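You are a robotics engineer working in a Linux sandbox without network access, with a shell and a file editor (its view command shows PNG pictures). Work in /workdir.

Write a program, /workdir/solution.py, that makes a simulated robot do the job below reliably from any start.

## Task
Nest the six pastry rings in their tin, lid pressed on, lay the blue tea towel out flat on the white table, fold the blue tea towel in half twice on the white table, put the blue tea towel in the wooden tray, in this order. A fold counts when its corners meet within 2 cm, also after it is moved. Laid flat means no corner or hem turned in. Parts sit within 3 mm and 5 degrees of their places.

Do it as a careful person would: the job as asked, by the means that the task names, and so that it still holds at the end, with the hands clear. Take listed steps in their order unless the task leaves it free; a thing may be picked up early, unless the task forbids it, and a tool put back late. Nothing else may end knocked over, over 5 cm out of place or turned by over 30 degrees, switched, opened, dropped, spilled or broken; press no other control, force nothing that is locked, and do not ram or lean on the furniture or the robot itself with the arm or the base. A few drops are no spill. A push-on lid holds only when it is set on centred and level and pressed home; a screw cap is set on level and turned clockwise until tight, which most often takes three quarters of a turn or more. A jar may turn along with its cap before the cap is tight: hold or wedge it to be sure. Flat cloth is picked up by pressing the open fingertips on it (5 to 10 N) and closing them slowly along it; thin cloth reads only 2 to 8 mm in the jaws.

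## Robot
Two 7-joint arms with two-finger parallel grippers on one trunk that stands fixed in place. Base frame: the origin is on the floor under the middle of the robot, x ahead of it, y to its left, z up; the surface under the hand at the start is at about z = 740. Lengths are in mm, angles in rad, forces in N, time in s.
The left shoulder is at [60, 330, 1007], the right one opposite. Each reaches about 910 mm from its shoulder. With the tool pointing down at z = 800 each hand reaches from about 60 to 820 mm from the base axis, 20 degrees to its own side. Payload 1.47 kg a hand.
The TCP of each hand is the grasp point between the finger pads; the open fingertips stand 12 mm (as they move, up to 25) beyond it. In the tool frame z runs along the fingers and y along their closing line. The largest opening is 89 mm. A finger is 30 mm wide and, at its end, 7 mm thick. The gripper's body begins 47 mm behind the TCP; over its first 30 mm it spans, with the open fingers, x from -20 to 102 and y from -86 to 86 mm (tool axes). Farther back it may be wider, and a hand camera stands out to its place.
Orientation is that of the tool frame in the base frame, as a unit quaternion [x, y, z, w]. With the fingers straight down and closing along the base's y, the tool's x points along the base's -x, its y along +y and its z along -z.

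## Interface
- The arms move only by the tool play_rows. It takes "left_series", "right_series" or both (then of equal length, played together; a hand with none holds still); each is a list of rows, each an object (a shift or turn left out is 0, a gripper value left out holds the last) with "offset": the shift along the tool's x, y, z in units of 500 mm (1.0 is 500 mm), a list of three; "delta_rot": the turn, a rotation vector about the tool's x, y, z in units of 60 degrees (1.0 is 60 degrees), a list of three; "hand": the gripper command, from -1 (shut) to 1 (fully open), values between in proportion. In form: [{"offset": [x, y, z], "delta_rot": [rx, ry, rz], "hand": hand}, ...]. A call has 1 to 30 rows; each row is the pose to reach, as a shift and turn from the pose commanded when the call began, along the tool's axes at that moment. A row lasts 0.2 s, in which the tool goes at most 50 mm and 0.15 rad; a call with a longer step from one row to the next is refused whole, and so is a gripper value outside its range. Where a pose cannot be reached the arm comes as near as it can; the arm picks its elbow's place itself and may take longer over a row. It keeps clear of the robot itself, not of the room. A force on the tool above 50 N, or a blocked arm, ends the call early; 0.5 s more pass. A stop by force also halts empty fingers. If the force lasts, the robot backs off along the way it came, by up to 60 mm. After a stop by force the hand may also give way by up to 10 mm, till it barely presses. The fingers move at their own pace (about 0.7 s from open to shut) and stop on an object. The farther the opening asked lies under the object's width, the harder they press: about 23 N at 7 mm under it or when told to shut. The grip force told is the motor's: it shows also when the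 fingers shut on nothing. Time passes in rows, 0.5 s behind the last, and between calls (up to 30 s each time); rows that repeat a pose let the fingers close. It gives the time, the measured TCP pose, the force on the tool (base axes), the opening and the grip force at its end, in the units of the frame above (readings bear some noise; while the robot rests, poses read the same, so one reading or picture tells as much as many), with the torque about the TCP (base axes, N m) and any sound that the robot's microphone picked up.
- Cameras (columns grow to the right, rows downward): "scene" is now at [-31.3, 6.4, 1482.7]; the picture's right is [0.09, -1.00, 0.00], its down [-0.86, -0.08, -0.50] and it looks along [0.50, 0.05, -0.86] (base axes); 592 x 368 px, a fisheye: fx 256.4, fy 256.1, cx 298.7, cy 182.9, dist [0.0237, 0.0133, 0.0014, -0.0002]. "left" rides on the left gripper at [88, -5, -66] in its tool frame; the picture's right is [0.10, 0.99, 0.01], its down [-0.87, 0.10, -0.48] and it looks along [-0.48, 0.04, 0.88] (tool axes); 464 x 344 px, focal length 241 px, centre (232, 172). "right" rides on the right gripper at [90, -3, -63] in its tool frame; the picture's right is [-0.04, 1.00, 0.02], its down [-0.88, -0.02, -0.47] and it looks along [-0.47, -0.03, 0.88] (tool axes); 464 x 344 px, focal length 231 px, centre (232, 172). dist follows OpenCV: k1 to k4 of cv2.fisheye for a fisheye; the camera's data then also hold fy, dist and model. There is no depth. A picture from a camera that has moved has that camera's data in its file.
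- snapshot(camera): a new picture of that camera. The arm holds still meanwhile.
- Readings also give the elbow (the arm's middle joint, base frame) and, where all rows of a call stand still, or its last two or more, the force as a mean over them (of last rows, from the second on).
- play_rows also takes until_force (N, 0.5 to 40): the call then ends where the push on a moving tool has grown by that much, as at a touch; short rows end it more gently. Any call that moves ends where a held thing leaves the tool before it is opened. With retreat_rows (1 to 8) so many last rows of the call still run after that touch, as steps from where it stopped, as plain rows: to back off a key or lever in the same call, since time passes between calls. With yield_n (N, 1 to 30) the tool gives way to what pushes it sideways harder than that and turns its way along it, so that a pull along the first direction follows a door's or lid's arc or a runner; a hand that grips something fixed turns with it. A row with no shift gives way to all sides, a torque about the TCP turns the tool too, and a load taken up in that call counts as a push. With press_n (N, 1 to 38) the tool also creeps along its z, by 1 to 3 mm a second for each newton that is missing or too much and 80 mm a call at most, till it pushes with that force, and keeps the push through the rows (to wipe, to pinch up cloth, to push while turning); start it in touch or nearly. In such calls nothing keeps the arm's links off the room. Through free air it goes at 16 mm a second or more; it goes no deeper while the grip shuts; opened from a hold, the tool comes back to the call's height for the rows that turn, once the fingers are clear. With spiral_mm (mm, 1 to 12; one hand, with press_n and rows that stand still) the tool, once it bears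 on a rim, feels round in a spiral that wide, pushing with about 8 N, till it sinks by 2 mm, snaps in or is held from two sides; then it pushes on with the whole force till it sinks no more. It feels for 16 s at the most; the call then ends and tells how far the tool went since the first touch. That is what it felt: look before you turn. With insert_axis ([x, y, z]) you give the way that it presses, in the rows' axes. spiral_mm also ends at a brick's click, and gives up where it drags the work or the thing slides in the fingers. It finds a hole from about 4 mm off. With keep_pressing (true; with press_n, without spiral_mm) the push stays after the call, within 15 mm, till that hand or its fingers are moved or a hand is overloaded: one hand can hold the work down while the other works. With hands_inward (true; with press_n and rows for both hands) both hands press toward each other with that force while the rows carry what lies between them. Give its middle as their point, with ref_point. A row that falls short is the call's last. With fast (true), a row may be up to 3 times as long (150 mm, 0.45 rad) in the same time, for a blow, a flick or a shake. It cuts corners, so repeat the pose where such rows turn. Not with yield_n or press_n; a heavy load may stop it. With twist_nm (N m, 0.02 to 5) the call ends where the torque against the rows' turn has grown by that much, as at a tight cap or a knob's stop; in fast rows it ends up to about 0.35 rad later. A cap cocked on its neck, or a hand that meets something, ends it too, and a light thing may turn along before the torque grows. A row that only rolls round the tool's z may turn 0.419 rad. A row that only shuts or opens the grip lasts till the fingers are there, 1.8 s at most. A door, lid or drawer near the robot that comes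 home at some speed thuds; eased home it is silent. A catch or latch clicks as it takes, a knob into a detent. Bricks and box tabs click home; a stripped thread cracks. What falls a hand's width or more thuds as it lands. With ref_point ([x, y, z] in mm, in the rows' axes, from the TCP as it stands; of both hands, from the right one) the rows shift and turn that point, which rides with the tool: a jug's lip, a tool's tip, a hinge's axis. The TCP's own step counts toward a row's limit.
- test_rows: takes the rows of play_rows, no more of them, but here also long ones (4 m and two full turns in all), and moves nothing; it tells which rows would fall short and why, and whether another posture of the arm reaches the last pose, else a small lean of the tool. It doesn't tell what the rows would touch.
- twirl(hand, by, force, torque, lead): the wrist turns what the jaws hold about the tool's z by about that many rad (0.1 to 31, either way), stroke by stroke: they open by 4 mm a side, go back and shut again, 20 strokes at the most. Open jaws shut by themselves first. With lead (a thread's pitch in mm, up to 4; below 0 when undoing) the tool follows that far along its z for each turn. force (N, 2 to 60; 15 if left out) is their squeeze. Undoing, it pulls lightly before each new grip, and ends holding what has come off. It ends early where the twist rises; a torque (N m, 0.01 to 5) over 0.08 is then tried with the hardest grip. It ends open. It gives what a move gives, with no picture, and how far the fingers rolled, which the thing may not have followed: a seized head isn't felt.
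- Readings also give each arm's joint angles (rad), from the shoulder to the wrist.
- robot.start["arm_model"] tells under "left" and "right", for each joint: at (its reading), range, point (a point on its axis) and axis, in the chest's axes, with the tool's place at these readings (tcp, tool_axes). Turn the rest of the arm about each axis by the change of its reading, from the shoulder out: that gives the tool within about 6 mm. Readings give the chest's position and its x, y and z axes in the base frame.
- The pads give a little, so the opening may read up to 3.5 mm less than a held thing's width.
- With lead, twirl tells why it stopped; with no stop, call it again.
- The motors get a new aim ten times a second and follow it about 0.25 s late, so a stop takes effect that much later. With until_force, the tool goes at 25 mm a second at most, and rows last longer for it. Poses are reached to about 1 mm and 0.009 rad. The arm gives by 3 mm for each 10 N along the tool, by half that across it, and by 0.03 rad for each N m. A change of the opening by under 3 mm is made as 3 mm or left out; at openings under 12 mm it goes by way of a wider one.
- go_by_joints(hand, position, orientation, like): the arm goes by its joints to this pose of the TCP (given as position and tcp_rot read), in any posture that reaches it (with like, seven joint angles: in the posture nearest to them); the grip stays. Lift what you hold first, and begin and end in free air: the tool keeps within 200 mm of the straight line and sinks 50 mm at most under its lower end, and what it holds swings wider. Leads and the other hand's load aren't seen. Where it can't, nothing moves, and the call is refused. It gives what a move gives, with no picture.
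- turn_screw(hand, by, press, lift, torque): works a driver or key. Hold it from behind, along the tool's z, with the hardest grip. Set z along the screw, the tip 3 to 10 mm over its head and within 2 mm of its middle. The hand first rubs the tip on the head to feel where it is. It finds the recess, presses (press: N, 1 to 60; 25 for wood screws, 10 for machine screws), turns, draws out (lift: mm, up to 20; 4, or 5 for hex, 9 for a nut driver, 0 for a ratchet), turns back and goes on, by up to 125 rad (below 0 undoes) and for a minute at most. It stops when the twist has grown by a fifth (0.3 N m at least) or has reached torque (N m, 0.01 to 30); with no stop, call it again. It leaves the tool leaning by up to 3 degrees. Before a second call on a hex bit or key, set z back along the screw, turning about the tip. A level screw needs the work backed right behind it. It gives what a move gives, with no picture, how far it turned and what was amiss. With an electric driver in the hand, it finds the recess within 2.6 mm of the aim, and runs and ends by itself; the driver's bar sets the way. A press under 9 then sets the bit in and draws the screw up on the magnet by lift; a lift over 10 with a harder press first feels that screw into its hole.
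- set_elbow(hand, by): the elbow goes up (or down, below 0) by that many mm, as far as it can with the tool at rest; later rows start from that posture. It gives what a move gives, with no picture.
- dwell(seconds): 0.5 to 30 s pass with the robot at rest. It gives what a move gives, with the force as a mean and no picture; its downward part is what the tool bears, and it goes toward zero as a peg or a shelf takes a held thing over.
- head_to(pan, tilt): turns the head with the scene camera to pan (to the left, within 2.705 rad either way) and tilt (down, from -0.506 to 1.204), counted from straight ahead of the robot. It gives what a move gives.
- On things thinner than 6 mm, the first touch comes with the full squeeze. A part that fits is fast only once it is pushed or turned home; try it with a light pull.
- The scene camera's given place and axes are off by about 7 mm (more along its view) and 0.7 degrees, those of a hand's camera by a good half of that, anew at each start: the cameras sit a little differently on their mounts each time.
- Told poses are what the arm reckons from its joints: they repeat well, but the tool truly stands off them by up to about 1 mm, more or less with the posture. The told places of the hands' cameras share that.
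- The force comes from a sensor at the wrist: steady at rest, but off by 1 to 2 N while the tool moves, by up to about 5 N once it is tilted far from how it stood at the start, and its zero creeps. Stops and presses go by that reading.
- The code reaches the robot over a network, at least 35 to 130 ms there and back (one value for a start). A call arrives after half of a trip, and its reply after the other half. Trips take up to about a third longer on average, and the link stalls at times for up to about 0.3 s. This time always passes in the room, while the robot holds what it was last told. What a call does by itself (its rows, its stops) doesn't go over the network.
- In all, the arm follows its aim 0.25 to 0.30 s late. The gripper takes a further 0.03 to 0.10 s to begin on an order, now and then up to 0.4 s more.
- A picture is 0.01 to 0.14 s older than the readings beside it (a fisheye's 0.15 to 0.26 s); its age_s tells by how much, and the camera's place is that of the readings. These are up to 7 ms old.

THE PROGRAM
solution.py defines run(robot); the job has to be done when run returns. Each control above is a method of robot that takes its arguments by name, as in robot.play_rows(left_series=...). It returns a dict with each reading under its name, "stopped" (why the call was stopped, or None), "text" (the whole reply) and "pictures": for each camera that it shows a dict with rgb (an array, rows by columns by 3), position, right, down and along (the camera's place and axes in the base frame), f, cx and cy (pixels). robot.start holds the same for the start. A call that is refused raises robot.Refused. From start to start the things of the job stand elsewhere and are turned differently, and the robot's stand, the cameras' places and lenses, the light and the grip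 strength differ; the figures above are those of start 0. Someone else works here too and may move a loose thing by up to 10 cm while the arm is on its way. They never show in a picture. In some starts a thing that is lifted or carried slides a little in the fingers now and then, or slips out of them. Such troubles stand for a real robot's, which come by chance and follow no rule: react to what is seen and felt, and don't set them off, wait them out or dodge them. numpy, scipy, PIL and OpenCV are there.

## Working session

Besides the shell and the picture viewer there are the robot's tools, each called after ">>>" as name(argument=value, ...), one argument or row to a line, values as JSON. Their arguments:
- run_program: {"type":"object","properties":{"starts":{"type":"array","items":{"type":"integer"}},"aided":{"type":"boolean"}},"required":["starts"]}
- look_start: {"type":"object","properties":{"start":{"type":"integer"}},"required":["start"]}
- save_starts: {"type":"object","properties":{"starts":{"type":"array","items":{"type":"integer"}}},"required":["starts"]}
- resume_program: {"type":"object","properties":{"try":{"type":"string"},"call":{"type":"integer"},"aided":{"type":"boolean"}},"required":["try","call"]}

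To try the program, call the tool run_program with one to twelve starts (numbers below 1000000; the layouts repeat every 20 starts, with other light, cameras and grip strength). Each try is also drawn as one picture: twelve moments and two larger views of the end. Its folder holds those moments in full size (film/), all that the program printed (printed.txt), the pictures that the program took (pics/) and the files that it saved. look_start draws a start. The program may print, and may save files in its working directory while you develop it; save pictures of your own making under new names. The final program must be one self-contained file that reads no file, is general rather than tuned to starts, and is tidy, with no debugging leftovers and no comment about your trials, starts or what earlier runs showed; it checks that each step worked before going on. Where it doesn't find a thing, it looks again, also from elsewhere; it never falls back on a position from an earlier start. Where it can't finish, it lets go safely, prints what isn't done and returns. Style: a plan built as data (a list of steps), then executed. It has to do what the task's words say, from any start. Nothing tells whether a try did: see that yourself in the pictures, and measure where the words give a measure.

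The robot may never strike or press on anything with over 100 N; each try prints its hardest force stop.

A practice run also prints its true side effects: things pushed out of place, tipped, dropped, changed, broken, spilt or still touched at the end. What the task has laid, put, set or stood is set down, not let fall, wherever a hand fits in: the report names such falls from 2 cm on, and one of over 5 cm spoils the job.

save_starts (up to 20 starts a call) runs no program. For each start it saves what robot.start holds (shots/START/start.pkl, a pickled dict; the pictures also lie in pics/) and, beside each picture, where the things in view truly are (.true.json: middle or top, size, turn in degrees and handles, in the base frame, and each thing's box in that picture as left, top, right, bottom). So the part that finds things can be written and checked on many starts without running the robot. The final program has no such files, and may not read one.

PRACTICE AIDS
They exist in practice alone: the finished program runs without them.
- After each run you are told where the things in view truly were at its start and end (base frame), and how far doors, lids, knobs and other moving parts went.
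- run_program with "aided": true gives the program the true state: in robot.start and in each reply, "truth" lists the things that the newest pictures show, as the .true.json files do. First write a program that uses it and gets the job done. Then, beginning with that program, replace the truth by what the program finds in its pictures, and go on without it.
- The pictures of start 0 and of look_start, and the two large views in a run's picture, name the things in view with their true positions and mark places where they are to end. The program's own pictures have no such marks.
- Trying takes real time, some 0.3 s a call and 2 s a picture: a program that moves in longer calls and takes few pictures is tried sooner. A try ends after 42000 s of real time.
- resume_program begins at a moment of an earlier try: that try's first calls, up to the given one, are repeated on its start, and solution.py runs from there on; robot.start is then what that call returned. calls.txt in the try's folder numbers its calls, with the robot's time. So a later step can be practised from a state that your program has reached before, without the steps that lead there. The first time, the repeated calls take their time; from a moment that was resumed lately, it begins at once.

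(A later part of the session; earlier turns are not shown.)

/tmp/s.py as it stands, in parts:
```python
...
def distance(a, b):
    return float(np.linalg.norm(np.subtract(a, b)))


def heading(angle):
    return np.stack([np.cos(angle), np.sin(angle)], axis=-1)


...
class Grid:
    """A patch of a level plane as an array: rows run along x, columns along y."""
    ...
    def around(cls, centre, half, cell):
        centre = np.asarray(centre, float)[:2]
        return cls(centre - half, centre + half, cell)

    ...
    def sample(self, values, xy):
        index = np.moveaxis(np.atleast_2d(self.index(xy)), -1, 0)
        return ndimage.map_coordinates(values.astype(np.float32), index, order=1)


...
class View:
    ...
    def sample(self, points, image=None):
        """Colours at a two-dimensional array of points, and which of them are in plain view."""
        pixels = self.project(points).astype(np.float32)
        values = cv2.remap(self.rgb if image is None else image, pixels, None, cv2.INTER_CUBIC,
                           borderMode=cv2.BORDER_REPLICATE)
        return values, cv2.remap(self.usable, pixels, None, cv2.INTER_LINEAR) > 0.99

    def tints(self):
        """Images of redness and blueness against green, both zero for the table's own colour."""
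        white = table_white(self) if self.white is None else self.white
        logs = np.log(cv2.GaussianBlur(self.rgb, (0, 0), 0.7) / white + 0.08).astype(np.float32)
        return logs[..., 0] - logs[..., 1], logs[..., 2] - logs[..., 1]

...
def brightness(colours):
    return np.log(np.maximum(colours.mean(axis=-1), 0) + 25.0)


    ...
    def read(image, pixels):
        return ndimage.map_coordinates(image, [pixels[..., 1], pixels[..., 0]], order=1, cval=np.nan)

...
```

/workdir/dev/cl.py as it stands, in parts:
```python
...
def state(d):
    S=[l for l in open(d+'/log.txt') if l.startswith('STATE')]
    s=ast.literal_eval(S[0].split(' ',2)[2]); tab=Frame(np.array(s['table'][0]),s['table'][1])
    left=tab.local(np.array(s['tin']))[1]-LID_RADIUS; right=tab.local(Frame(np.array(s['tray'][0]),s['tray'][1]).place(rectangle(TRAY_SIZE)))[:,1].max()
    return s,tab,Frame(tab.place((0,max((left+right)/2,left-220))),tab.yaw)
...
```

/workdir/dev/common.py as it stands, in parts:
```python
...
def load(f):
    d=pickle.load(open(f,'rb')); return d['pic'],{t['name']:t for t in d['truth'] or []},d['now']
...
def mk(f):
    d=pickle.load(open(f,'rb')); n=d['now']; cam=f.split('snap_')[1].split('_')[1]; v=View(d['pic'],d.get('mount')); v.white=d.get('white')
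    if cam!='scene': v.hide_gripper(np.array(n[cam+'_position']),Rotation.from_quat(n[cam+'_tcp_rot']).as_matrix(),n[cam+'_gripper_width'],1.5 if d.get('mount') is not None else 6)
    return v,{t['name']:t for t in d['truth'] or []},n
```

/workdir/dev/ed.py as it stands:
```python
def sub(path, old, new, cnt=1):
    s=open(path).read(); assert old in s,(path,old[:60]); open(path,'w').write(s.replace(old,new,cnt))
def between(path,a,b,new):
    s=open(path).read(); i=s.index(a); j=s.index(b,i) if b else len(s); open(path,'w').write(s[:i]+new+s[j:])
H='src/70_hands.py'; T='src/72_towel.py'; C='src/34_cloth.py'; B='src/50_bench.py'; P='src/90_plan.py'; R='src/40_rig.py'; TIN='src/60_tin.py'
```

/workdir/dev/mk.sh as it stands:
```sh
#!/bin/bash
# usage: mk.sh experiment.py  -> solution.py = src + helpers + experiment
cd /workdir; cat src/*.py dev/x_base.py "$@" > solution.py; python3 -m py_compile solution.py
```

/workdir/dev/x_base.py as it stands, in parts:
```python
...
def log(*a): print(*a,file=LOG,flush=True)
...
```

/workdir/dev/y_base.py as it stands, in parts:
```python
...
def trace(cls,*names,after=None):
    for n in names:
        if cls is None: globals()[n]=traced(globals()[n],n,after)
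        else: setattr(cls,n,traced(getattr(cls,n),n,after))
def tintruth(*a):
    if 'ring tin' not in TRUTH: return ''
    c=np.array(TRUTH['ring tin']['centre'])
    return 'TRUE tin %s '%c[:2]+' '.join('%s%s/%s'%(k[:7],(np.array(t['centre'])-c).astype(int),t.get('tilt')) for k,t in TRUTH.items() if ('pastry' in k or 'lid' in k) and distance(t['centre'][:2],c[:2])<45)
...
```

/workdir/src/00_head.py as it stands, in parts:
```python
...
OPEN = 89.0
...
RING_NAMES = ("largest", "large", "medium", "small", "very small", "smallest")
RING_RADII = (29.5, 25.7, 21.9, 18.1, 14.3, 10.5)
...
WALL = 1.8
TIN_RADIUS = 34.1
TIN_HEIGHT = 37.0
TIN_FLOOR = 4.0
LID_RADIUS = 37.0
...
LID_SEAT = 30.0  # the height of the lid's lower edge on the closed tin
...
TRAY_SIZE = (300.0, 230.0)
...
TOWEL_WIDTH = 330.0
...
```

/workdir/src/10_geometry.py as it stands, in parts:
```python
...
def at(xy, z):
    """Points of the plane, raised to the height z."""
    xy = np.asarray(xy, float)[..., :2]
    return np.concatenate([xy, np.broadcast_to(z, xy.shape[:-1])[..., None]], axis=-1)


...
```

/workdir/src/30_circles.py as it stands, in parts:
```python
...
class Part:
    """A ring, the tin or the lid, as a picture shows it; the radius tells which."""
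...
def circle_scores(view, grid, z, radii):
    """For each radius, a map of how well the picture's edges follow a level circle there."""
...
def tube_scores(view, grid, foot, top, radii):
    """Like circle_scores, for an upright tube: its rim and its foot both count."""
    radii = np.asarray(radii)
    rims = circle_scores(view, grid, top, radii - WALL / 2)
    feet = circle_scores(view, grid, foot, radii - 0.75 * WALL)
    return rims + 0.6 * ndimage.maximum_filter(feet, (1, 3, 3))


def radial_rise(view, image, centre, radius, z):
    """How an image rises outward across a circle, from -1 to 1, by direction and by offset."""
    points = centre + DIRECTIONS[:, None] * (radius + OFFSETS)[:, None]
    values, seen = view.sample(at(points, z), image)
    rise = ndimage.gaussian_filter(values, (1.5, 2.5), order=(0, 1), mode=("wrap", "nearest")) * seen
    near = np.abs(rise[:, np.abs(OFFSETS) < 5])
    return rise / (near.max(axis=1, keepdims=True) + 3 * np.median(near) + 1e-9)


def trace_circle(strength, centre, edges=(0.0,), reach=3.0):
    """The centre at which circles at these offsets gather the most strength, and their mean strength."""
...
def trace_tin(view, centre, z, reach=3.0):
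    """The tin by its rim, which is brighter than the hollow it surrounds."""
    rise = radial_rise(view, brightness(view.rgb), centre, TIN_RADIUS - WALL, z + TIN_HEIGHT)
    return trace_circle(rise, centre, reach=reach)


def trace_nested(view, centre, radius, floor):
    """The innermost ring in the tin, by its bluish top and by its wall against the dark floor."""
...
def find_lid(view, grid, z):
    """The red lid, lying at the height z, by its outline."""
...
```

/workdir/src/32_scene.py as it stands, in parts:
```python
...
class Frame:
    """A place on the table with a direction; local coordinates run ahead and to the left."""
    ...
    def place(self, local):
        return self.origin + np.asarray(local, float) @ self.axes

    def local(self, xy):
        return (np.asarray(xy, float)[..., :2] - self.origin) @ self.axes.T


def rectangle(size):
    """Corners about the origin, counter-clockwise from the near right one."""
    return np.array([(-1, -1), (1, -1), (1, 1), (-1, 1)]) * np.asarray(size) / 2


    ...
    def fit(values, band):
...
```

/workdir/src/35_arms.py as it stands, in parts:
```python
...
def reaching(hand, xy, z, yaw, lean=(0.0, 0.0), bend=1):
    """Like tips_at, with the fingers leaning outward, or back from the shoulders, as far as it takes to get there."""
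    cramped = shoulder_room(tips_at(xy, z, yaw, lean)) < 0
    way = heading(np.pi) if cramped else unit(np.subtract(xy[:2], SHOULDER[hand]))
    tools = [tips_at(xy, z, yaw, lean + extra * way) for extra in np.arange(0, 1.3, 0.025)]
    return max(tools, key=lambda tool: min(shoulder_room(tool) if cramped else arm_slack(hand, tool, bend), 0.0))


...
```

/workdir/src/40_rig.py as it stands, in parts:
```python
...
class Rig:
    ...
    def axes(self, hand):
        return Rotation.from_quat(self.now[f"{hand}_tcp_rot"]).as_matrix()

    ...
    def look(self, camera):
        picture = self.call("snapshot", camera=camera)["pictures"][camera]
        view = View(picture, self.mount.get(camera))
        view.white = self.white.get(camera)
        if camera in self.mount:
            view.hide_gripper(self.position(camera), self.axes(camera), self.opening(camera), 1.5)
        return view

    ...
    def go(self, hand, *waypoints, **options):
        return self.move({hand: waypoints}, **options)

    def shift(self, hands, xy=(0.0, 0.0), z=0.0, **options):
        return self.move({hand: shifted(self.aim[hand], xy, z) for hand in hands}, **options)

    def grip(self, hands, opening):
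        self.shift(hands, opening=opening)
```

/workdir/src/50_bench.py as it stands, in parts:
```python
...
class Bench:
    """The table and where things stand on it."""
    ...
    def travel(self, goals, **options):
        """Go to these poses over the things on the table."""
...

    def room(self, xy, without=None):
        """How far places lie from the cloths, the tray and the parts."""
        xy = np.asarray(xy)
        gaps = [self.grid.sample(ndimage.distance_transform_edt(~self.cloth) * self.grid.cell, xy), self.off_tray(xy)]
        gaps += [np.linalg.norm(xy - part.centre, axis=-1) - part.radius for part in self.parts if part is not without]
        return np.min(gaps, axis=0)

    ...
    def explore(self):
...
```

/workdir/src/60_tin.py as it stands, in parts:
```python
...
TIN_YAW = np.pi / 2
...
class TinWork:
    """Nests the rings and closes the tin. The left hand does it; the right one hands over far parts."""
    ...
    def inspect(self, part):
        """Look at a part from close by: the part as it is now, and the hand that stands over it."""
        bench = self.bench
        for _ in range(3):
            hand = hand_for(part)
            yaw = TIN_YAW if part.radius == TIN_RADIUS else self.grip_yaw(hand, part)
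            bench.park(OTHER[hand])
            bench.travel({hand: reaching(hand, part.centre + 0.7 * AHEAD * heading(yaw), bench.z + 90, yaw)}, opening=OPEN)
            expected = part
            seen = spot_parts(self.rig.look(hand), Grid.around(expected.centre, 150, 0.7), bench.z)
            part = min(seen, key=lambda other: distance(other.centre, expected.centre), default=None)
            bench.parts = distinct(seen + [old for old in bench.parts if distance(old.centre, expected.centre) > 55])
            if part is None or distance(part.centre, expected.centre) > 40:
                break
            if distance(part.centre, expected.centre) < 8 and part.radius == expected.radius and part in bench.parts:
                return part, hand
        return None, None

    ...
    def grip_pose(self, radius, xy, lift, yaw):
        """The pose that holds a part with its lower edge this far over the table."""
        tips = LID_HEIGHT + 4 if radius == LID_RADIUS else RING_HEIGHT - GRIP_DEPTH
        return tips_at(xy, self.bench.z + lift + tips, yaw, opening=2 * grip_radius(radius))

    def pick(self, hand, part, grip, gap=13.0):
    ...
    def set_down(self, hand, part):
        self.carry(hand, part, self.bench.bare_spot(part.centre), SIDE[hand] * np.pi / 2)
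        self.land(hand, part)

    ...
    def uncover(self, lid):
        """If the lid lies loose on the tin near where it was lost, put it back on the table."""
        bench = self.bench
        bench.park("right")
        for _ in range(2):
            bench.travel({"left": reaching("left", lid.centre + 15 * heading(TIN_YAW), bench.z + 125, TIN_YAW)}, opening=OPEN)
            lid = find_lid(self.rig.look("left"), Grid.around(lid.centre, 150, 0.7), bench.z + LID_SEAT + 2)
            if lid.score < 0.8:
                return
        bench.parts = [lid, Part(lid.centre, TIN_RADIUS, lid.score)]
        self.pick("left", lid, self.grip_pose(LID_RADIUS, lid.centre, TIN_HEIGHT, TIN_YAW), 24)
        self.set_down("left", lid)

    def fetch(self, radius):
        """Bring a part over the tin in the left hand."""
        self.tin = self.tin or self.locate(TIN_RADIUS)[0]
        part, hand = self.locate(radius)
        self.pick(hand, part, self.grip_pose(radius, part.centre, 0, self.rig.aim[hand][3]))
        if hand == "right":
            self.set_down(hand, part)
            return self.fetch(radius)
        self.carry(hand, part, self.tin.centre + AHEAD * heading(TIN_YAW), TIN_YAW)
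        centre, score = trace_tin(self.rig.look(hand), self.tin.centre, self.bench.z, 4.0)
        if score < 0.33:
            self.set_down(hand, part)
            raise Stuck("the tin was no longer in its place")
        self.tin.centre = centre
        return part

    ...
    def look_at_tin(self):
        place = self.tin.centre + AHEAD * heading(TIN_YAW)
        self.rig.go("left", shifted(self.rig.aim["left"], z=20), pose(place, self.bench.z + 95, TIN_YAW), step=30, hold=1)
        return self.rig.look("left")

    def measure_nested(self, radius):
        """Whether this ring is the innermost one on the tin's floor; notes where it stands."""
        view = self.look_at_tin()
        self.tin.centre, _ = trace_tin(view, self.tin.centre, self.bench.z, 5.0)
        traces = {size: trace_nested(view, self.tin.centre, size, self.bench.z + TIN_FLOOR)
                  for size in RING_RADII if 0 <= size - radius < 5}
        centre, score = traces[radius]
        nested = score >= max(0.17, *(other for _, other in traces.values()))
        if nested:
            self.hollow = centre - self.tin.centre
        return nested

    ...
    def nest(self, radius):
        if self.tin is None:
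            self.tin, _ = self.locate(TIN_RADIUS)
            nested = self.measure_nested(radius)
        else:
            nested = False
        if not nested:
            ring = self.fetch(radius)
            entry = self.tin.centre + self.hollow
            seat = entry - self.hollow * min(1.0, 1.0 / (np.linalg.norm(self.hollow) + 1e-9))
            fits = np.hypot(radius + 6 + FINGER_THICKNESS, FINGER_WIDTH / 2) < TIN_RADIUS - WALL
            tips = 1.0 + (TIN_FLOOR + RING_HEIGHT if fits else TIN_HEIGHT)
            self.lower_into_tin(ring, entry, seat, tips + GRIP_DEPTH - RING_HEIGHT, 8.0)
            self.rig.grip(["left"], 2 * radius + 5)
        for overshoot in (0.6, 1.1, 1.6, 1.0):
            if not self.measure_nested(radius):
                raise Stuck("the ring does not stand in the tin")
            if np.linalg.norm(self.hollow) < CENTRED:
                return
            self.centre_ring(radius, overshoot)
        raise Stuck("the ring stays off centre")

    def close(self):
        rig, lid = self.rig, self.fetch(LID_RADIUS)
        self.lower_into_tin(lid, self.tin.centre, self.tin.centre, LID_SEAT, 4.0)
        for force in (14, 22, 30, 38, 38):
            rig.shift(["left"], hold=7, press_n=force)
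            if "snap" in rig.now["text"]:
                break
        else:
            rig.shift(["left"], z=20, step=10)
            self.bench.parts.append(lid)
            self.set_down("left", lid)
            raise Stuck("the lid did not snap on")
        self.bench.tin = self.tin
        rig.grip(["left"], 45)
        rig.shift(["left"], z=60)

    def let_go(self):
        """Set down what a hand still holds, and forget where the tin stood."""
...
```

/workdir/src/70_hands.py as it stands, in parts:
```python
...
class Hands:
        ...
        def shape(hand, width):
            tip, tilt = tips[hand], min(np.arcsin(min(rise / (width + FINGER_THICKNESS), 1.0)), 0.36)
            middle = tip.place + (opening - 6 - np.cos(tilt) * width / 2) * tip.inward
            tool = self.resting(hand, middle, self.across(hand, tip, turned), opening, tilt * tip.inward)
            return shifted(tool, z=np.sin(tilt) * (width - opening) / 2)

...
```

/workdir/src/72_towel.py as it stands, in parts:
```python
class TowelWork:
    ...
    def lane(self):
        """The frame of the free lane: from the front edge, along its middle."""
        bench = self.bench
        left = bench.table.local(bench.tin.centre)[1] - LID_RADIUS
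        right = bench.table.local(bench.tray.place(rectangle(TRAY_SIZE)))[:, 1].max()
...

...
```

View /tmp/a.png

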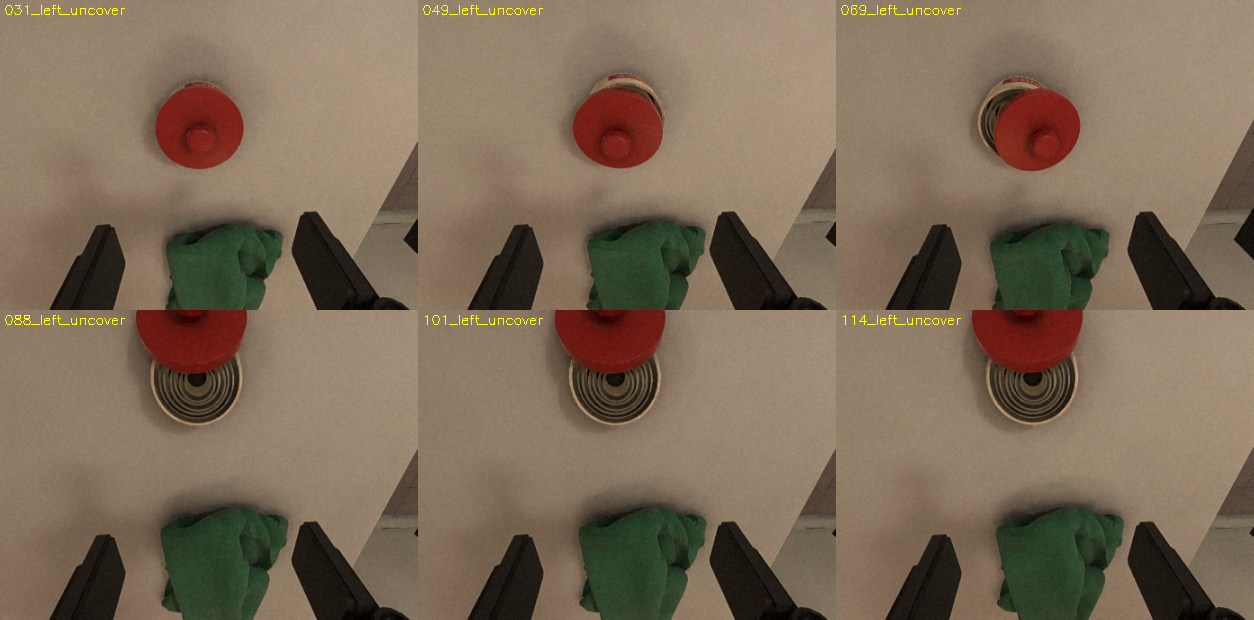

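```bash
cd /workdir && python3 - <<'E'
import pickle,glob
d=pickle.load(open(glob.glob('runs/112_start174/snap_088*')[0],'rb'))
print([t for t in d['truth'] if 'lid' in t['name']])
E
cat > dev/t63.py <<'E'
exec(open('/workdir/dev/common.py').read())
# knob by red centroid triangulation, from the sweep's pictures
F=sorted(glob.glob('runs/112_start174/snap_*'))
for n in (30,48,68,88,101):
    V=[mk(f) for f in F if n-12<=int(f.split('snap_')[1][:3])<n]; tr=[t['tin lid'] for _,t,_ in V if 'tin lid' in t][-1]
    V=[v for v,_,_ in V]
    g=Grid.around((585,150),90,2.0); zs=np.arange(5,75,3.)
    vol=[]
    for z in zs:
        votes=[];seen=[]
        for v in V:
            r,s=v.sample(at(g.xy,742.2+z),v.tints()[0]); votes.append((r>0.35)|~s); seen.append(s)
        vol.append(np.all(votes,axis=0)&(np.sum(seen,axis=0)>=2))
    vol=np.array(vol); idx=np.argwhere(vol)
    print(n,tr['centre'],tr.get('tilt'),'hull',g.place(idx[:,1:].mean(axis=0)).round(),(742.2+zs[idx[:,0]].mean()).round(),len(idx))
E
python3 dev/t63.py
```

```text
[{'name': 'tin lid', 'centre': [588.0, 103.0, 778.0], 'size': [76.0, 76.0, 28.0], 'yaw': -110.0, 'tilt': 42, 'foot_top_z': [736.0, 820.0]}]
30 [587.0, 148.0, 787.0] 0 hull [587. 147.] 775.0 20542
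48 [593.0, 157.0, 791.0] 11 hull [593. 155.] 777.0 18252
68 [567.0, 155.0, 790.0] 15 hull [572. 154.] 776.0 20341
88 [588.0, 103.0, 778.0] 42 hull [587. 109.] 775.0 18436
101 [588.0, 103.0, 778.0] 42 hull [588. 111.] 773.0 16583
```

```bash
cd /workdir && cat > /tmp/e.py <<'E'
exec(open('dev/ed.py').read())
sub(TIN,'''        for _ in range(2):
            bench.travel({"left": reaching("left", lid.centre + 15 * heading(TIN_YAW), bench.z + 125, TIN_YAW)}, opening=OPEN)
            lid = find_lid(self.rig.look("left"), Grid.around(lid.centre, 150, 0.7), bench.z + LID_SEAT + 2)
            if lid.score < 0.8:
                return
        bench.parts = [lid, Part(lid.centre, TIN_RADIUS, lid.score)]
        self.pick("left", lid, self.grip_pose(LID_RADIUS, lid.centre, TIN_HEIGHT, TIN_YAW), 24)
        self.set_down("left", lid)
''','''        for _ in range(3):
            bench.travel({"left": reaching("left", lid.centre + 15 * heading(TIN_YAW), bench.z + 125, TIN_YAW)}, opening=OPEN)
            lid = find_lid(self.rig.look("left"), Grid.around(lid.centre, 150, 0.7), bench.z + LID_SEAT + 3)
        if lid.score > 0.6:
            bench.parts = [lid, Part(lid.centre, TIN_RADIUS, lid.score)]
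            self.pick("left", lid, self.grip_pose(LID_RADIUS, lid.centre, TIN_HEIGHT, TIN_YAW), 24)
            self.set_down("left", lid)
''')
E
python3 /tmp/e.py; cat > dev/t64.py <<'E'
import re,sys,numpy as np
for d in sys.argv[1:]:
    L=[l for l in open(d+'/log.txt') if l.startswith('< fetch (., 37')]
    if not L: continue
    v=[[float(x) for x in m.split()] for m in re.findall(r'\[([-\d ]+)\]/',L[-1].split('TRUE')[1])]
    print(d[5:],[round(float(np.hypot(*x[:2])),1) for x in v[:6]],[x[2] for x in v[:6] if x[2]])
E
python3 dev/t64.py runs/111_* runs/110_* runs/108_* runs/102_*
```

```text
111_start150 [2.0, 1.0, 2.2, 0.0, 1.0, 1.4] []
111_start153 [2.2, 1.0, 0.0, 1.0, 1.0, 1.4] []
111_start158 [2.0, 1.4, 1.0, 1.0, 0.0, 0.0] []
111_start159 [1.0, 1.4, 1.4, 1.0, 1.0, 2.8] []
111_start160 [1.0, 1.0, 1.0, 1.0, 0.0, 1.0] []
111_start164 [1.4, 1.0, 1.0, 1.4, 1.4, 1.4] []
111_start167 [1.0, 2.0, 1.0, 1.0, 1.0, 0.0] []
111_start169 [0.0, 0.0, 1.4, 1.0, 1.4, 1.4] []
111_start171 [2.0, 2.2, 0.0, 0.0, 1.0, 1.4] []
111_start174 [1.0, 3.0, 1.0, 2.0, 1.4, 1.0] []
111_start175 [2.0, 0.0, 0.0, 1.4, 0.0, 1.4] []
111_start181 [1.0, 0.0, 1.0, 2.2, 1.4, 1.0] []
110_start139 [1.0, 0.0, 1.0, 1.0, 0.0, 1.4] []
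110_start142 [1.0, 1.4, 2.2, 2.2, 0.0, 1.4] []
110_start143 [1.0, 1.0, 1.4, 1.0, 0.0, 1.0] []
110_start144 [1.0, 0.0, 1.0, 1.4, 0.0, 0.0] []
110_start145 [1.4, 1.0, 0.0, 0.0, 1.0, 0.0] []
110_start146 [2.0, 2.0, 1.0, 1.0, 1.0, 1.4] []
110_start147 [1.4, 2.2, 0.0, 0.0, 1.0, 1.4] []
110_start149 [1.4, 0.0, 0.0, 1.4, 1.0, 1.4] []
110_start151 [1.4, 2.2, 1.0, 1.0, 1.4, 0.0] []
110_start154 [0.0, 0.0, 1.0, 0.0, 1.0, 1.0] []
110_start155 [1.0, 0.0, 0.0, 1.0, 0.0, 1.0] []
110_start161 [2.0, 1.0, 1.4, 2.0, 2.2, 1.4] []
108_start130 [2.2, 1.0, 1.4, 2.0, 2.2, 2.0] []
108_start131 [1.0, 1.0, 0.0, 1.0, 1.0, 1.4] []
108_start132 [1.0, 1.0, 1.0, 1.4, 1.0, 1.4] []
108_start133 [1.4, 1.0, 0.0, 1.0, 0.0, 1.0] []
108_start134 [0.0, 0.0, 0.0, 0.0, 1.0, 1.0] []
108_start135 [2.2, 0.0, 1.4, 1.0, 1.4, 1.0] []
108_start136 [1.4, 1.0, 1.4, 1.4, 1.0, 1.0] []
108_start137 [0.0, 1.0, 0.0, 0.0, 1.0, 0.0] []
108_start138 [1.0, 1.0, 0.0, 1.0, 2.2, 1.0] []
108_start140 [1.4, 1.0, 0.0, 1.0, 1.0, 1.0] []
108_start141 [1.4, 1.0, 2.0, 1.0, 1.0, 1.4] []
108_start148 [1.0, 2.0, 2.2, 1.0, 2.2, 1.0] []
102_start118 [1.0, 1.0, 1.0, 2.0, 1.0, 2.0] []
102_start119 [2.0, 1.4, 2.2, 1.4, 2.0, 1.4] []
102_start120 [1.4, 1.4, 1.4, 0.0, 1.0, 1.4] []
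102_start121 [1.0, 1.0, 1.4, 1.0, 0.0, 1.0] []
102_start122 [0.0, 1.4, 2.0, 1.4, 1.0, 1.4] []
102_start123 [1.0, 1.0, 1.4, 1.4, 1.4, 0.0] []
102_start124 [0.0, 0.0, 1.4, 1.0, 2.2, 0.0] []
102_start125 [1.0, 2.2, 1.4, 1.0, 1.4, 2.2] []
102_start126 [0.0, 1.4, 1.4, 1.4, 1.4, 1.0] []
102_start127 [0.0, 0.0, 1.4, 1.4, 0.0, 0.0] []
102_start128 [1.0, 0.0, 1.0, 1.0, 0.0, 0.0] []
102_start129 [1.0, 1.0, 1.0, 1.0, 0.0, 1.0] []
```

```bash
cd /workdir && for d in 111_start174 111_start159 108_start130; do echo $d; grep -E "^< (measure_nested|fetch \(., 37|centre_ring)" runs/$d/log.txt | sed -E 's/Part\(\[[^)]*\) *//; s/measure_nested//' | cut -c1-220; done
```

```text
111_start174
<  (., 29.50) -> False (, [0.0, 0.0])TRUE tin [585. 148.] 
<  (., 29.50) -> False (, [0.0, 0.0])TRUE tin [585. 148.] 
<  (., 29.50) -> True (, [0.5, 0.0])TRUE tin [585. 148.] largest[0 1 0]/180
<  (., 25.70) -> True (, [0.7, 0.4])TRUE tin [585. 148.] large p[1 1 0]/0 largest[0 1 0]/180
<  (., 21.90) -> True (, [-0.3, 1.2])TRUE tin [585. 148.] medium [0 2 0]/0 large p[1 1 0]/0 largest[0 1 0]/180
<  (., 18.10) -> True (, [-0.0, 0.1])TRUE tin [585. 148.] small p[0 1 0]/0 medium [0 2 0]/0 large p[1 1 0]/0 largest[0 1 0]/180
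<  (., 14.30) -> True (, [0.1, 1.6])TRUE tin [585. 148.] very sm[0 3 0]/0 small p[0 1 0]/0 medium [0 2 0]/0 large p[1 1 0]/0 largest[0 1 0]/180
<  (., 10.50) -> True (, [-0.2, 0.4])TRUE tin [585. 148.] smalles[0 1 0]/0 very sm[0 3 0]/0 small p[0 1 0]/0 medium [0 2 0]/0 large p[1 1 0]/0 largest[0 1 0]/180
< fetch (., 37.00) -> (Part([585.1, 147.8] r34 1.74), [-0.2, 0.4])TRUE tin [585. 148.] smalles[0 1 0]/0 very sm[0 3 0]/0 small p[0 1 0]/0 medium [0 2 0]/0 large p[1 1 0]/0 largest[0 1 0]/180
111_start159
<  (., 29.50) -> False (, [0.0, 0.0])TRUE tin [526. 174.] 
<  (., 29.50) -> True (, [2.1, -1.4])TRUE tin [526. 174.] largest[ 2 -1  0]/0
< centre_ring (., 29.50, 0.60) -> None 
<  (., 29.50) -> True (, [1.3, -1.1])TRUE tin [526. 174.] largest[ 2 -1  0]/0
< centre_ring (., 29.50, 1.10) -> None 
<  (., 29.50) -> True (, [0.8, -0.9])TRUE tin [526. 174.] largest[1 0 0]/0
<  (., 25.70) -> False (, [0.8, -0.9])TRUE tin [581. 252.] largest[-3 -2  0]/0
<  (., 25.70) -> False (, [0.8, -0.9])TRUE tin [581. 252.] largest[-3 -2  0]/0
<  (., 25.70) -> True (, [-0.9, -2.3])TRUE tin [581. 252.] large p[-1 -2  0]/0 largest[-2 -2  0]/0
< centre_ring (., 25.70, 0.60) -> None 
<  (., 25.70) -> True (, [-0.0, -1.1])TRUE tin [581. 252.] large p[ 0 -1  0]/0 largest[-2 -2  0]/0
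<  (., 21.90) -> True (, [-1.3, -0.0])TRUE tin [581. 252.] medium [-1  0  0]/0 large p[ 0 -1  0]/0 largest[-2 -2  0]/0
<  (., 18.10) -> True (, [-1.0, 0.5])TRUE tin [581. 252.] small p[-1  1  0]/0 medium [-1  0  0]/0 large p[ 0 -1  0]/0 largest[-2 -2  0]/0
<  (., 14.30) -> True (, [-0.5, -0.8])TRUE tin [581. 252.] very sm[-1 -1  0]/0 small p[-1  1  0]/0 medium [-1  0  0]/0 large p[ 0 -1  0]/0 largest[-2 -2  0]/0
<  (., 10.50) -> True (, [-0.6, -0.4])TRUE tin [581. 252.] smalles[-1  0  0]/0 very sm[-1 -1  0]/0 small p[-1  1  0]/0 medium [-1  0  0]/0 large p[ 0 -1  0]/0 largest[-2 -2  0]/0
< fetch (., 37.00) -> (Part([580.9, 252.4] r34 1.79), [-0.6, -0.4])TRUE tin [581. 252.] smalles[-1  0  0]/0 very sm[-1 -1  0]/0 small p[-1  1  0]/0 medium [-1  0  0]/0 large p[ 0 -1  0]/0 largest[-2 -2  0]/0
108_start130
<  (., 29.50) -> False (, [0.0, 0.0])TRUE tin [551.  29.] 
<  (., 29.50) -> True (, [-0.0, 0.8])TRUE tin [551.  29.] largest[0 1 0]/0
<  (., 25.70) -> True (, [-0.9, 0.6])TRUE tin [551.  29.] large p[0 1 0]/0 largest[0 1 0]/0
<  (., 21.90) -> True (, [-0.4, 0.9])TRUE tin [551.  28.] medium [0 2 0]/0 large p[-1  2  0]/0 largest[0 2 0]/0
<  (., 18.10) -> True (, [-2.0, 0.7])TRUE tin [551.  28.] small p[-2  1  0]/0 medium [0 2 0]/0 large p[-1  2  0]/0 largest[0 2 0]/0
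< centre_ring (., 18.10, 0.60) -> None 
<  (., 18.10) -> True (, [-1.0, 0.2])TRUE tin [551.  28.] small p[-1  1  0]/0 medium [0 2 0]/0 large p[-1  2  0]/0 largest[0 2 0]/0
<  (., 14.30) -> True (, [-0.1, 0.7])TRUE tin [551.  28.] very sm[0 1 0]/0 small p[-1  1  0]/0 medium [0 2 0]/0 large p[-1  2  0]/0 largest[0 2 0]/0
<  (., 10.50) -> True (, [-1.4, 1.7])TRUE tin [551.  28.] smalles[-1  3  0]/0 very sm[0 1 0]/0 small p[-1  1  0]/0 medium [0 2 0]/0 large p[-1  2  0]/0 largest[0 2 0]/0
< centre_ring (., 10.50, 0.60) -> None 
<  (., 10.50) -> True (, [-0.7, 1.3])TRUE tin [551.  28.] smalles[-1  2  0]/0 very sm[0 1 0]/0 small p[-1  1  0]/0 medium [0 2 0]/0 large p[-1  2  0]/0 largest[0 2 0]/0
< fetch (., 37.00) -> (Part([550.2, 28.3] r34 1.94), [-0.7, 1.3])TRUE tin [551.  28.] smalles[-1  2  0]/0 very sm[0 1 0]/0 small p[-1  1  0]/0 medium [0 2 0]/0 large p[-1  2  0]/0 largest[0 2 0]/0
```

```bash
cd /workdir && cat > dev/t65.py <<'E'
exec(open('/workdir/dev/common.py').read())
for d in sys.argv[1:]:
    o=[]; last=None
    for f in sorted(glob.glob(d+'/snap_*'))[:90]:
        if not ('fetch' in f or 'measure_n' in f): continue
        v,t,n=mk(f)
        if 'ring tin' not in t: continue
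        c=np.array(t['ring tin']['centre']); z=c[2]-18.7
        if 'fetch' in f:
            cc,s=trace_tin(v,c[:2],z,4.0)
            wrong=max(trace_tin(v,c[:2]+r*heading(a),z,4.0)[1] for r in (12,25,50,80) for a in np.arange(0,6.2,1.0))
            o.append('%s:%.2f/%.2f'%(f.split('snap_')[1][1:3],s,wrong))
    print(d[5:],*o)
E
python3 dev/t65.py runs/111_* runs/110_*
```

```text
111_start150 31:0.56/15181.65 35:0.58/194504.28 44:0.58/7365.66 47:0.57/11797.94 50:0.62/11555.03 53:0.58/1498.21 56:0.51/14632.49
111_start153 21:0.53/0.26 24:0.53/1537.00 27:0.45/0.23 30:0.48/5402.34 33:0.50/0.20 36:0.52/3226.16 39:0.52/0.18 42:0.52/4055.73
111_start158 21:0.58/7003.63 24:0.68/6596.49 27:0.68/0.25 31:0.66/0.32 34:0.68/6158.64 37:0.66/7745.56 40:0.59/0.25
111_start159 23:0.58/6612.07 29:0.46/0.71 38:0.54/0.38 42:0.60/4493.83 45:0.50/8069.11 48:0.57/4045.36 51:0.60/1381.55 54:0.50/894.95
111_start160 23:0.56/0.36 26:0.53/0.23 29:0.46/0.23 32:0.43/0.21 35:0.56/0.21 38:0.52/0.34 41:0.45/0.23
111_start164 21:0.53/0.23 24:0.44/0.37 27:0.53/7049.17 30:0.49/0.20 33:0.51/0.21 36:0.49/0.30 44:0.50/0.23 47:0.45/0.26
111_start167 21:0.53/0.40 25:0.45/0.24 28:0.41/0.21 32:0.43/0.21 35:0.46/0.22 38:0.44/0.22 41:0.46/0.68
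111_start169 23:0.61/0.43 27:0.40/746.15 32:0.36/0.23 40:0.00/4774.02 41:0.00/8987.44 42:0.57/1048.41 43:0.00/0.00 44:0.42/8332.41 45:0.00/0.00 46:0.32/0.31 47:0.00/0.00 48:0.52/0.28 49:0.00/0.00 50:0.00/0.15 51:0.00/2049.45 53:0.59/3125.58 57:0.64/3613.57 61:0.69/0.21 64:0.70/6122.35 67:0.44/4838.89 71:0.42/141.47 74:0.56/0.25
111_start171 21:0.57/0.23 24:0.64/0.30 28:0.64/0.25 31:0.57/2492.24 34:0.62/0.42 37:0.56/4143.44 40:0.52/0.22
111_start174 27:0.57/0.19 31:0.56/11644.14 34:0.61/5291.02 37:0.62/23668.10 40:0.61/0.23 43:0.57/331.62 49:0.54/0.20 51:0.00/27188.05 52:0.00/852.99 53:0.38/17038.16 54:0.00/0.00 55:0.30/0.38 56:0.00/0.00 57:0.28/0.52 58:0.00/0.00 59:0.37/0.44 60:0.00/0.00 61:0.00/9381.93 62:0.00/4998.50 63:0.00/0.21 64:0.00/5441.48 65:0.31/0.40 66:0.00/0.00 67:0.23/0.48 68:0.00/0.00 69:0.33/0.49 70:0.00/0.00 71:0.49/0.82 72:0.00/0.00 73:0.00/8475.38 74:0.00/2102.13 75:0.00/0.06 76:0.00/9053.15 77:69162.96/45953.47 78:0.00/0.00 79:0.33/0.37 80:0.00/0.00 81:0.39/0.41 82:0.00/0.00 83:0.38/0.59 84:0.00/0.00 85:0.00/4628.13 86:0.00/0.23 87:0.00/23240.88 88:0.00/0.23 89:0.41/0.37 90:0.00/0.00
111_start175 25:0.58/0.46 28:0.57/0.22 31:0.75/0.22 37:0.77/0.21 40:0.77/0.20 46:0.78/0.26 49:0.65/0.23
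111_start181 25:0.50/0.30 31:0.54/2976.10 35:0.52/0.35 38:0.52/14.36 42:0.48/0.24 45:0.53/1504.90 48:0.44/3977.21
110_start139 21:0.58/0.23 26:0.46/0.39 29:0.48/15336.71 32:0.46/0.23 35:0.49/1165.33 42:0.50/0.31 45:0.45/6353.16
110_start142 22:0.35/0.37 25:0.32/0.42 29:0.39/0.24 32:0.35/0.23 36:0.36/0.22 39:0.37/0.21 42:0.37/0.22
110_start143 22:0.50/3775.22 27:0.55/17749.68 30:0.55/0.30 33:0.56/8578.12 36:0.53/0.22 39:0.60/0.22 42:0.49/0.34
110_start144 21:0.51/0.20 29:0.51/0.29 32:0.49/0.20 35:0.49/0.22 39:0.56/0.22 42:0.58/0.45 45:0.47/0.24
110_start145 23:0.54/0.34 26:0.44/0.35 30:0.44/0.27 34:0.33/0.24 37:0.35/0.25 40:0.33/0.21 43:0.35/0.32
110_start146 22:0.56/10320.82 25:0.50/0.25 28:0.52/0.27 31:0.49/0.23 34:0.53/6312.97 37:0.50/352.22 41:0.52/12763.23
110_start147 21:0.51/2460.01 24:0.41/0.28 27:0.38/592.87 30:0.43/0.25 33:0.44/0.24 36:0.47/0.26 39:0.42/0.83
110_start149 21:0.47/0.36 34:0.53/328.68 38:0.44/0.20 41:0.56/0.19 44:0.53/0.22 48:0.52/14258.79 51:0.49/0.26
110_start151 21:0.59/0.26 24:0.52/1750.67 28:0.54/5686.21 31:0.55/5964.71 39:0.00/5838.62 40:0.00/6002.87 41:0.44/0.19 42:0.00/0.00 43:0.37/0.63 44:0.00/0.00 45:0.28/0.20 46:0.00/0.00 47:0.40/0.19 48:0.00/0.00 49:0.00/2595.96 50:0.00/3876.71 52:0.55/0.20 55:0.56/875.95 58:0.55/0.25
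110_start154 24:0.52/0.39 32:0.62/0.19 36:0.65/5198.26 39:0.68/0.19 42:0.74/0.21 45:0.73/0.34 48:0.58/0.20
110_start155 22:0.56/0.26 25:0.47/0.22 29:0.51/0.24 33:0.52/0.21 36:0.50/0.25 40:0.53/0.32 44:0.46/0.30
110_start161 22:0.42/0.31 26:0.39/0.23 29:0.41/0.26 35:0.28/4066.80 36:0.00/16753.66 37:0.49/387.16 38:0.00/0.00 39:0.14/106522.54 40:0.00/0.00 41:0.35/0.31 42:0.00/0.00 43:0.38/0.20 44:0.00/0.00 45:0.46/8315.26 46:0.00/0.00 49:0.38/0.24 52:0.39/3336.42 55:0.41/0.22 58:0.38/3641.41
```

```bash
cd /workdir && python3 - <<'E'
exec(open('dev/ed.py').read())
sub('src/30_circles.py','''    return rise / (near.max(axis=1, keepdims=True) + 3 * np.median(near) + 1e-9)''','''    return np.clip(rise / (near.max(axis=1, keepdims=True) + 3 * np.median(near) + 1e-9), -1, 1)''')
E
cat > dev/t65.py <<'E'
exec(open('/workdir/dev/common.py').read())
from multiprocessing import Pool
def feats(v,c,z):
    cc,s=trace_tin(v,c,z,4.0)
    g=Grid.around(cc,45,0.7); t=tube_scores(v,g,z+TIN_FLOOR,z+TIN_HEIGHT,[TIN_RADIUS])[0]; k=g.shape[0]//2
    rim=circle_scores(v,g,z+TIN_HEIGHT,[TIN_RADIUS-WALL/2])[0]
    return [s,t[k-2:k+3,k-2:k+3].max(),rim[k-2:k+3,k-2:k+3].max(),distance(cc,c)]
def one(d):
    o=[]
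    for f in sorted(glob.glob(d+'/snap_*left_fetch*')):
        v,t,n=mk(f)
        if 'ring tin' not in t or n['left_gripper_width']>70: continue
        c=np.array(t['ring tin']['centre']); z=c[2]-18.7
        if distance(n['left_position'][:2],c[:2]+(0,50))>6: continue
        o.append((f,feats(v,c[:2],z),[feats(v,c[:2]+r*heading(a),z) for r in (12,25,50) for a in np.arange(0,6.2,1.5)]))
    return o
R=sum(Pool(8).map(one,sys.argv[1:]),[]); pickle.dump(R,open('/tmp/t65.pkl','wb'))
T=np.array([r[1] for r in R]); W=np.array([r[2] for r in R]).reshape(len(R),3,-1,4)
np.set_printoptions(precision=2,suppress=True)
print(len(R)); print('true',np.percentile(T,[0,1,5,50,99],axis=0).T)
for k in range(3): print('wrong',k,np.percentile(W[:,k].reshape(-1,4),[50,95,99,100],axis=0).T[:3])
print('sum true',np.percentile(T[:,0]+T[:,1],[0,1,5,50]),'wrong',[np.percentile(W[:,k,:,:2].sum(-1),[50,95,99,100]) for k in range(3)])
for i in np.argsort(T[:,0])[:6]: print(R[i][0],T[i])
E
python3 dev/t65.py runs/111_* runs/110_* runs/108_* runs/102_*; grep -B9 "no longer" runs/111_start169/log.txt | grep -E "snap|< pick|STUCK" | cut -c1-150; grep "TRUE tin" runs/111_start169/log.txt | sed -E 's/.*(Part\([^)]*\)), \[.*TRUE tin (\[[^]]*\]).*/\1 \2/' | uniq
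```

```text
342
true [[0.32 0.33 0.37 0.51 0.75]
 [0.64 0.64 0.68 0.81 1.  ]
 [0.39 0.4  0.42 0.54 0.71]
 [0.11 0.12 0.18 0.68 1.83]]
wrong 0 [[0.15 0.22 0.26 0.3 ]
 [0.52 0.7  0.77 0.84]
 [0.31 0.44 0.51 0.61]]
wrong 1 [[0.15 0.21 0.23 0.25]
 [0.08 0.25 0.36 0.42]
 [0.04 0.14 0.18 0.24]]
wrong 2 [[ 0.1   0.18  0.21  0.23]
 [-0.07  0.05  0.13  0.2 ]
 [-0.03  0.07  0.14  0.21]]
sum true [1.   1.06 1.12 1.32] wrong [array([0.68, 0.87, 0.93, 1.07]), array([0.22, 0.42, 0.52, 0.62]), array([0.03, 0.17, 0.29, 0.38])]
runs/110_start142/snap_025_left_fetch.pkl [0.32 0.7  0.49 1.01]
runs/110_start145/snap_034_left_fetch.pkl [0.33 0.83 0.6  0.46]
runs/110_start145/snap_040_left_fetch.pkl [0.33 0.82 0.6  0.56]
runs/102_start122/snap_026_left_fetch.pkl [0.33 0.67 0.46 1.06]
runs/102_start121/snap_037_left_fetch.pkl [0.33 0.9  0.67 1.14]
runs/110_start142/snap_022_left_fetch.pkl [0.35 0.75 0.43 0.86]
< pick (., left, Part([362.6, -117.4] r26 0.87), [362.6, -117.4, 777.6, 1.6, 0.0, 0.0]) -> None 
  #76 snap 27 left
STUCK the tin was no longer in its place
< pick (., left, Part([411.4, 94.5] r26 1.08), [411.4, 94.5, 777.6, 1.6, 0.0, 0.0]) -> None 
  #94 snap 32 left
STUCK the tin was no longer in its place
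< pick (., left, Part([360.9, 194.4] r37 1.81), [360.9, 194.4, 778.2, 1.6, 0.0, 0.0]) -> None 
  #225 snap 71 left
STUCK the tin was no longer in its place
Part([498.6, 151.1] r34 1.82) [498. 151.]
Part([498.6, 151.5] r34 1.82) [498. 151.]
Part([498.4, 151.4] r34 1.82) [498. 151.]
Part([499.3, 150.4] r34 1.52) [498. 151.]
Part([499.2, 150.3] r34 1.51) [498. 151.]
Part([499.0, 149.9] r34 1.53) [498. 151.]
Part([498.7, 151.8] r34 1.53) [498. 151.]
Part([498.5, 151.3] r34 1.53) [498. 151.]
Part([498.9, 150.9] r34 1.53) [498. 151.]
Part([498.7, 150.8] r34 1.53) [498. 151.]
Part([498.8, 151.6] r34 1.53) [498. 151.]
Part([499.0, 150.9] r34 1.53) [498. 151.]
Part([498.8, 151.5] r34 1.53) [498. 151.]
Part([498.7, 151.5] r34 1.53) [498. 151.]
Part([498.6, 151.3] r34 1.53) [498. 151.]
Part([498.6, 151.2] r34 1.53) [498. 151.]
Part([499.1, 150.4] r34 1.53) [498. 151.]
Part([499.2, 150.4] r34 1.53) [498. 151.]
Part([499.2, 150.3] r34 1.53) [498. 151.]
Part([498.6, 151.4] r34 1.76) [498. 151.]
```

```bash
cd /workdir && cat > dev/t66.py <<'E'
exec(open('/workdir/dev/cl.py').read())
for d,ns in (('111_start169',(27,32,44,71)),('110_start142',(25,)),('110_start145',(34,)),('102_start122',(26,))):
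  s,_,_=state('runs/'+d)
  for n in ns:
    v,t,_=mk(glob.glob('runs/%s/snap_%03d*'%(d,n))[0]); c=np.array(t['ring tin']['centre'])
    print(d,n,round(s['z'],1),c[2]-18.7,[round(trace_tin(v,c[:2]+o,s['z']+dz,4.0)[1],2) for o,dz in (((0,0),0),((.6,.5),0),((1.2,-.7),0),((0,0),-2),((0,0),-1),((0,0),1),((0,0),2),((0,0),3))])
E
python3 dev/t66.py
```

```text
111_start169 27 734.2 733.3 [0.29, 0.3, 0.28, 0.59, 0.41, 0.29, 0.25, 0.25]
111_start169 32 734.2 733.3 [0.3, 0.3, 0.3, 0.59, 0.37, 0.3, 0.25, 0.24]
111_start169 44 734.2 733.3 [0.39, 0.39, 0.4, 0.44, 0.42, 0.36, 0.33, 0.31]
111_start169 71 734.2 733.3 [0.32, 0.31, 0.32, 0.57, 0.43, 0.3, 0.27, 0.21]
110_start142 25 737.8 738.3 [0.4, 0.41, 0.44, 0.48, 0.59, 0.27, 0.24, 0.22]
110_start145 34 740.0 740.3 [0.35, 0.35, 0.34, 0.57, 0.46, 0.3, 0.28, 0.26]
102_start122 26 735.7 736.3 [0.46, 0.49, 0.46, 0.42, 0.67, 0.32, 0.27, 0.25]
```

```bash
cd /workdir && python3 - <<'E'
exec(open('dev/ed.py').read())
sub('src/30_circles.py','''    return trace_circle(rise, centre, reach=reach)


def trace_nested''','''    return max((trace_circle(rise, centre, (edge,), reach) for edge in (-0.9, -0.6, -0.3, 0.0, 0.3)), key=lambda fit: fit[1])


def trace_nested''')
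E
python3 dev/t65.py runs/111_* runs/110_* runs/108_* runs/102_*; python3 dev/t66.py
cat > dev/t67.py <<'E'
exec(open('/workdir/dev/cl.py').read())
from multiprocessing import Pool
def old(view, centre, z, reach=3.0):
    return trace_circle(radial_rise(view, brightness(view.rgb), centre, TIN_RADIUS - WALL, z + TIN_HEIGHT), centre, reach=reach)
def one(d):
    o=[]
    try: s,_,_=state(d)
    except: return o
    for f in sorted(glob.glob(d+'/snap_*measure_n*')):
        v,t,n=mk(f)
        if 'ring tin' not in t: continue
        c=np.array(t['ring tin']['centre'])[:2]
        ins=[(r,np.array(t[k+' pastry ring']['centre'][:2])) for k,r in zip(RING_NAMES,RING_RADII) if k+' pastry ring' in t and distance(t[k+' pastry ring']['centre'][:2],c)<8]
        if not ins: continue
        r,rc=ins[-1]; row=[]
        for fn in (old,trace_tin):
            tc=fn(v,c,s['z'],5.0)[0]; h=trace_nested(v,tc,r,s['z']+TIN_FLOOR)[0]-tc; row+=[*(tc-c),*(h-(rc-c))]
        o.append(row)
    return o
R=np.array(sum(Pool(8).map(one,sys.argv[1:]),[])); np.set_printoptions(precision=2,suppress=True); print(len(R),R.mean(0),R.std(0))
E
python3 dev/t67.py runs/111_* runs/110_* runs/108_*
```

```text
342
true [[0.53 0.56 0.57 0.67 0.78]
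 [0.64 0.64 0.69 0.81 1.  ]
 [0.38 0.4  0.43 0.55 0.71]
 [0.   0.07 0.2  0.68 1.96]]
wrong 0 [[0.17 0.25 0.28 0.34]
 [0.55 0.72 0.77 0.85]
 [0.33 0.45 0.51 0.61]]
wrong 1 [[0.17 0.22 0.24 0.28]
 [0.08 0.26 0.37 0.42]
 [0.04 0.14 0.18 0.24]]
wrong 2 [[ 0.12  0.19  0.22  0.26]
 [-0.07  0.05  0.12  0.2 ]
 [-0.03  0.08  0.14  0.18]]
sum true [1.2  1.25 1.28 1.48] wrong [array([0.73, 0.89, 0.95, 1.1 ]), array([0.24, 0.44, 0.54, 0.63]), array([0.05, 0.19, 0.29, 0.4 ])]
runs/110_start142/snap_042_left_fetch.pkl [0.53 0.7  0.41 0.71]
runs/102_start125/snap_044_left_fetch.pkl [0.55 0.72 0.43 0.67]
runs/102_start118/snap_021_left_fetch.pkl [0.55 0.85 0.59 0.9 ]
runs/110_start149/snap_021_left_fetch.pkl [0.56 0.74 0.47 0.11]
runs/110_start142/snap_022_left_fetch.pkl [0.56 0.75 0.44 0.38]
runs/102_start128/snap_021_left_fetch.pkl [0.56 0.85 0.51 0.92]
111_start169 27 734.2 733.3 [0.64, 0.66, 0.6, 0.59, 0.61, 0.67, 0.44, 0.31]
111_start169 32 734.2 733.3 [0.63, 0.66, 0.6, 0.59, 0.61, 0.67, 0.4, 0.32]
111_start169 44 734.2 733.3 [0.52, 0.52, 0.52, 0.49, 0.51, 0.51, 0.47, 0.44]
111_start169 71 734.2 733.3 [0.59, 0.58, 0.58, 0.57, 0.58, 0.59, 0.44, 0.33]
110_start142 25 737.8 738.3 [0.6, 0.6, 0.65, 0.57, 0.59, 0.6, 0.61, 0.45]
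110_start145 34 740.0 740.3 [0.62, 0.63, 0.62, 0.6, 0.61, 0.64, 0.54, 0.39]
102_start122 26 735.7 736.3 [0.69, 0.7, 0.68, 0.66, 0.67, 0.71, 0.73, 0.49]
277 [ 0.02 -0.11 -0.03 -0.51  0.01 -0.24 -0.02 -0.39] [0.53 0.59 0.44 0.51 0.5  0.57 0.42 0.5 ]
```

```bash
cd /workdir && python3 - <<'E'
exec(open('dev/ed.py').read())
sub('src/30_circles.py','for edge in (-0.9, -0.6, -0.3, 0.0, 0.3))','for edge in np.linspace(-1.2, 0.3, 6))')
sub(TIN,'if score < 0.33:','if score < 0.37:')
sub(B,'''    def room(self, xy, without=None):''','''    def lane_sides(self):
        """Where the free lane between the tin and the tray ends, on the left and on the right."""
        return (self.table.local(self.tin.centre)[1] - LID_RADIUS,
                self.table.local(self.tray.place(rectangle(TRAY_SIZE)))[:, 1].max())

    def room(self, xy, without=None):''')
sub(T,'''        bench = self.bench
        left = bench.table.local(bench.tin.centre)[1] - LID_RADIUS
        right = bench.table.local(bench.tray.place(rectangle(TRAY_SIZE)))[:, 1].max()
        return Frame(bench.table.place((0, max((left + right) / 2, left - TOWEL_WIDTH / 2 - 55))), bench.table.yaw)
''','''        table, (left, right) = self.bench.table, self.bench.lane_sides()
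        return Frame(table.place((0, max((left + right) / 2, left - TOWEL_WIDTH / 2 - 55))), table.yaw)
''')
sub(TIN,'''        rig, lid = self.rig, self.fetch(LID_RADIUS)
''','''        if self.tin is None:
            self.nest(RING_RADII[-1])
        rig, lid = self.rig, self.fetch(LID_RADIUS)
''')
sub(TIN,'''        self.bench.tin = self.tin
        rig.grip(["left"], 45)
        rig.shift(["left"], z=60)
''','''        self.clear_lane()
        rig.grip(["left"], 45)
        rig.shift(["left"], z=60)

    def clear_lane(self):
        """Slide the closed tin a little aside if it leaves the towel too narrow a lane."""
        bench = self.bench
        bench.tin = self.tin
        lacking = min(TOWEL_WIDTH + 50 - np.subtract(*bench.lane_sides()), 36)
        if lacking > 5:
            self.tin.centre = self.tin.centre + lacking * bench.table.axes[1]
            self.rig.go("left", self.grip_pose(LID_RADIUS, self.tin.centre, LID_SEAT, TIN_YAW), step=3)
''')
E
cat > dev/z40.py <<'E'
trace(TinWork,'uncover','clear_lane',after=lambda t,*a:tintruth())
_ls=Bench.lane_sides
Bench.lane_sides=lambda b:(_ls(b)[0],_ls(b)[0]-300)
def run(robot):
    b=Bench(robot); t=TinWork(b); b.rig.grip(['left'],45); b.rig.shift(['left'],z=40); b.explore()
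    t.handled=Part(np.array([585.,198.]),LID_RADIUS,1.)
    def tries(f):
        for k in range(3):
            try: return f()
            except Stuck as e: log('STUCK',e); print('stuck',e); t.let_go()
    tries(t.close); print('closed',b.tin); t.tin and t.look_at_tin(); print(tintruth())
E
bash dev/mk.sh dev/y_base.py dev/z40.py
```

```text
(no output)
```

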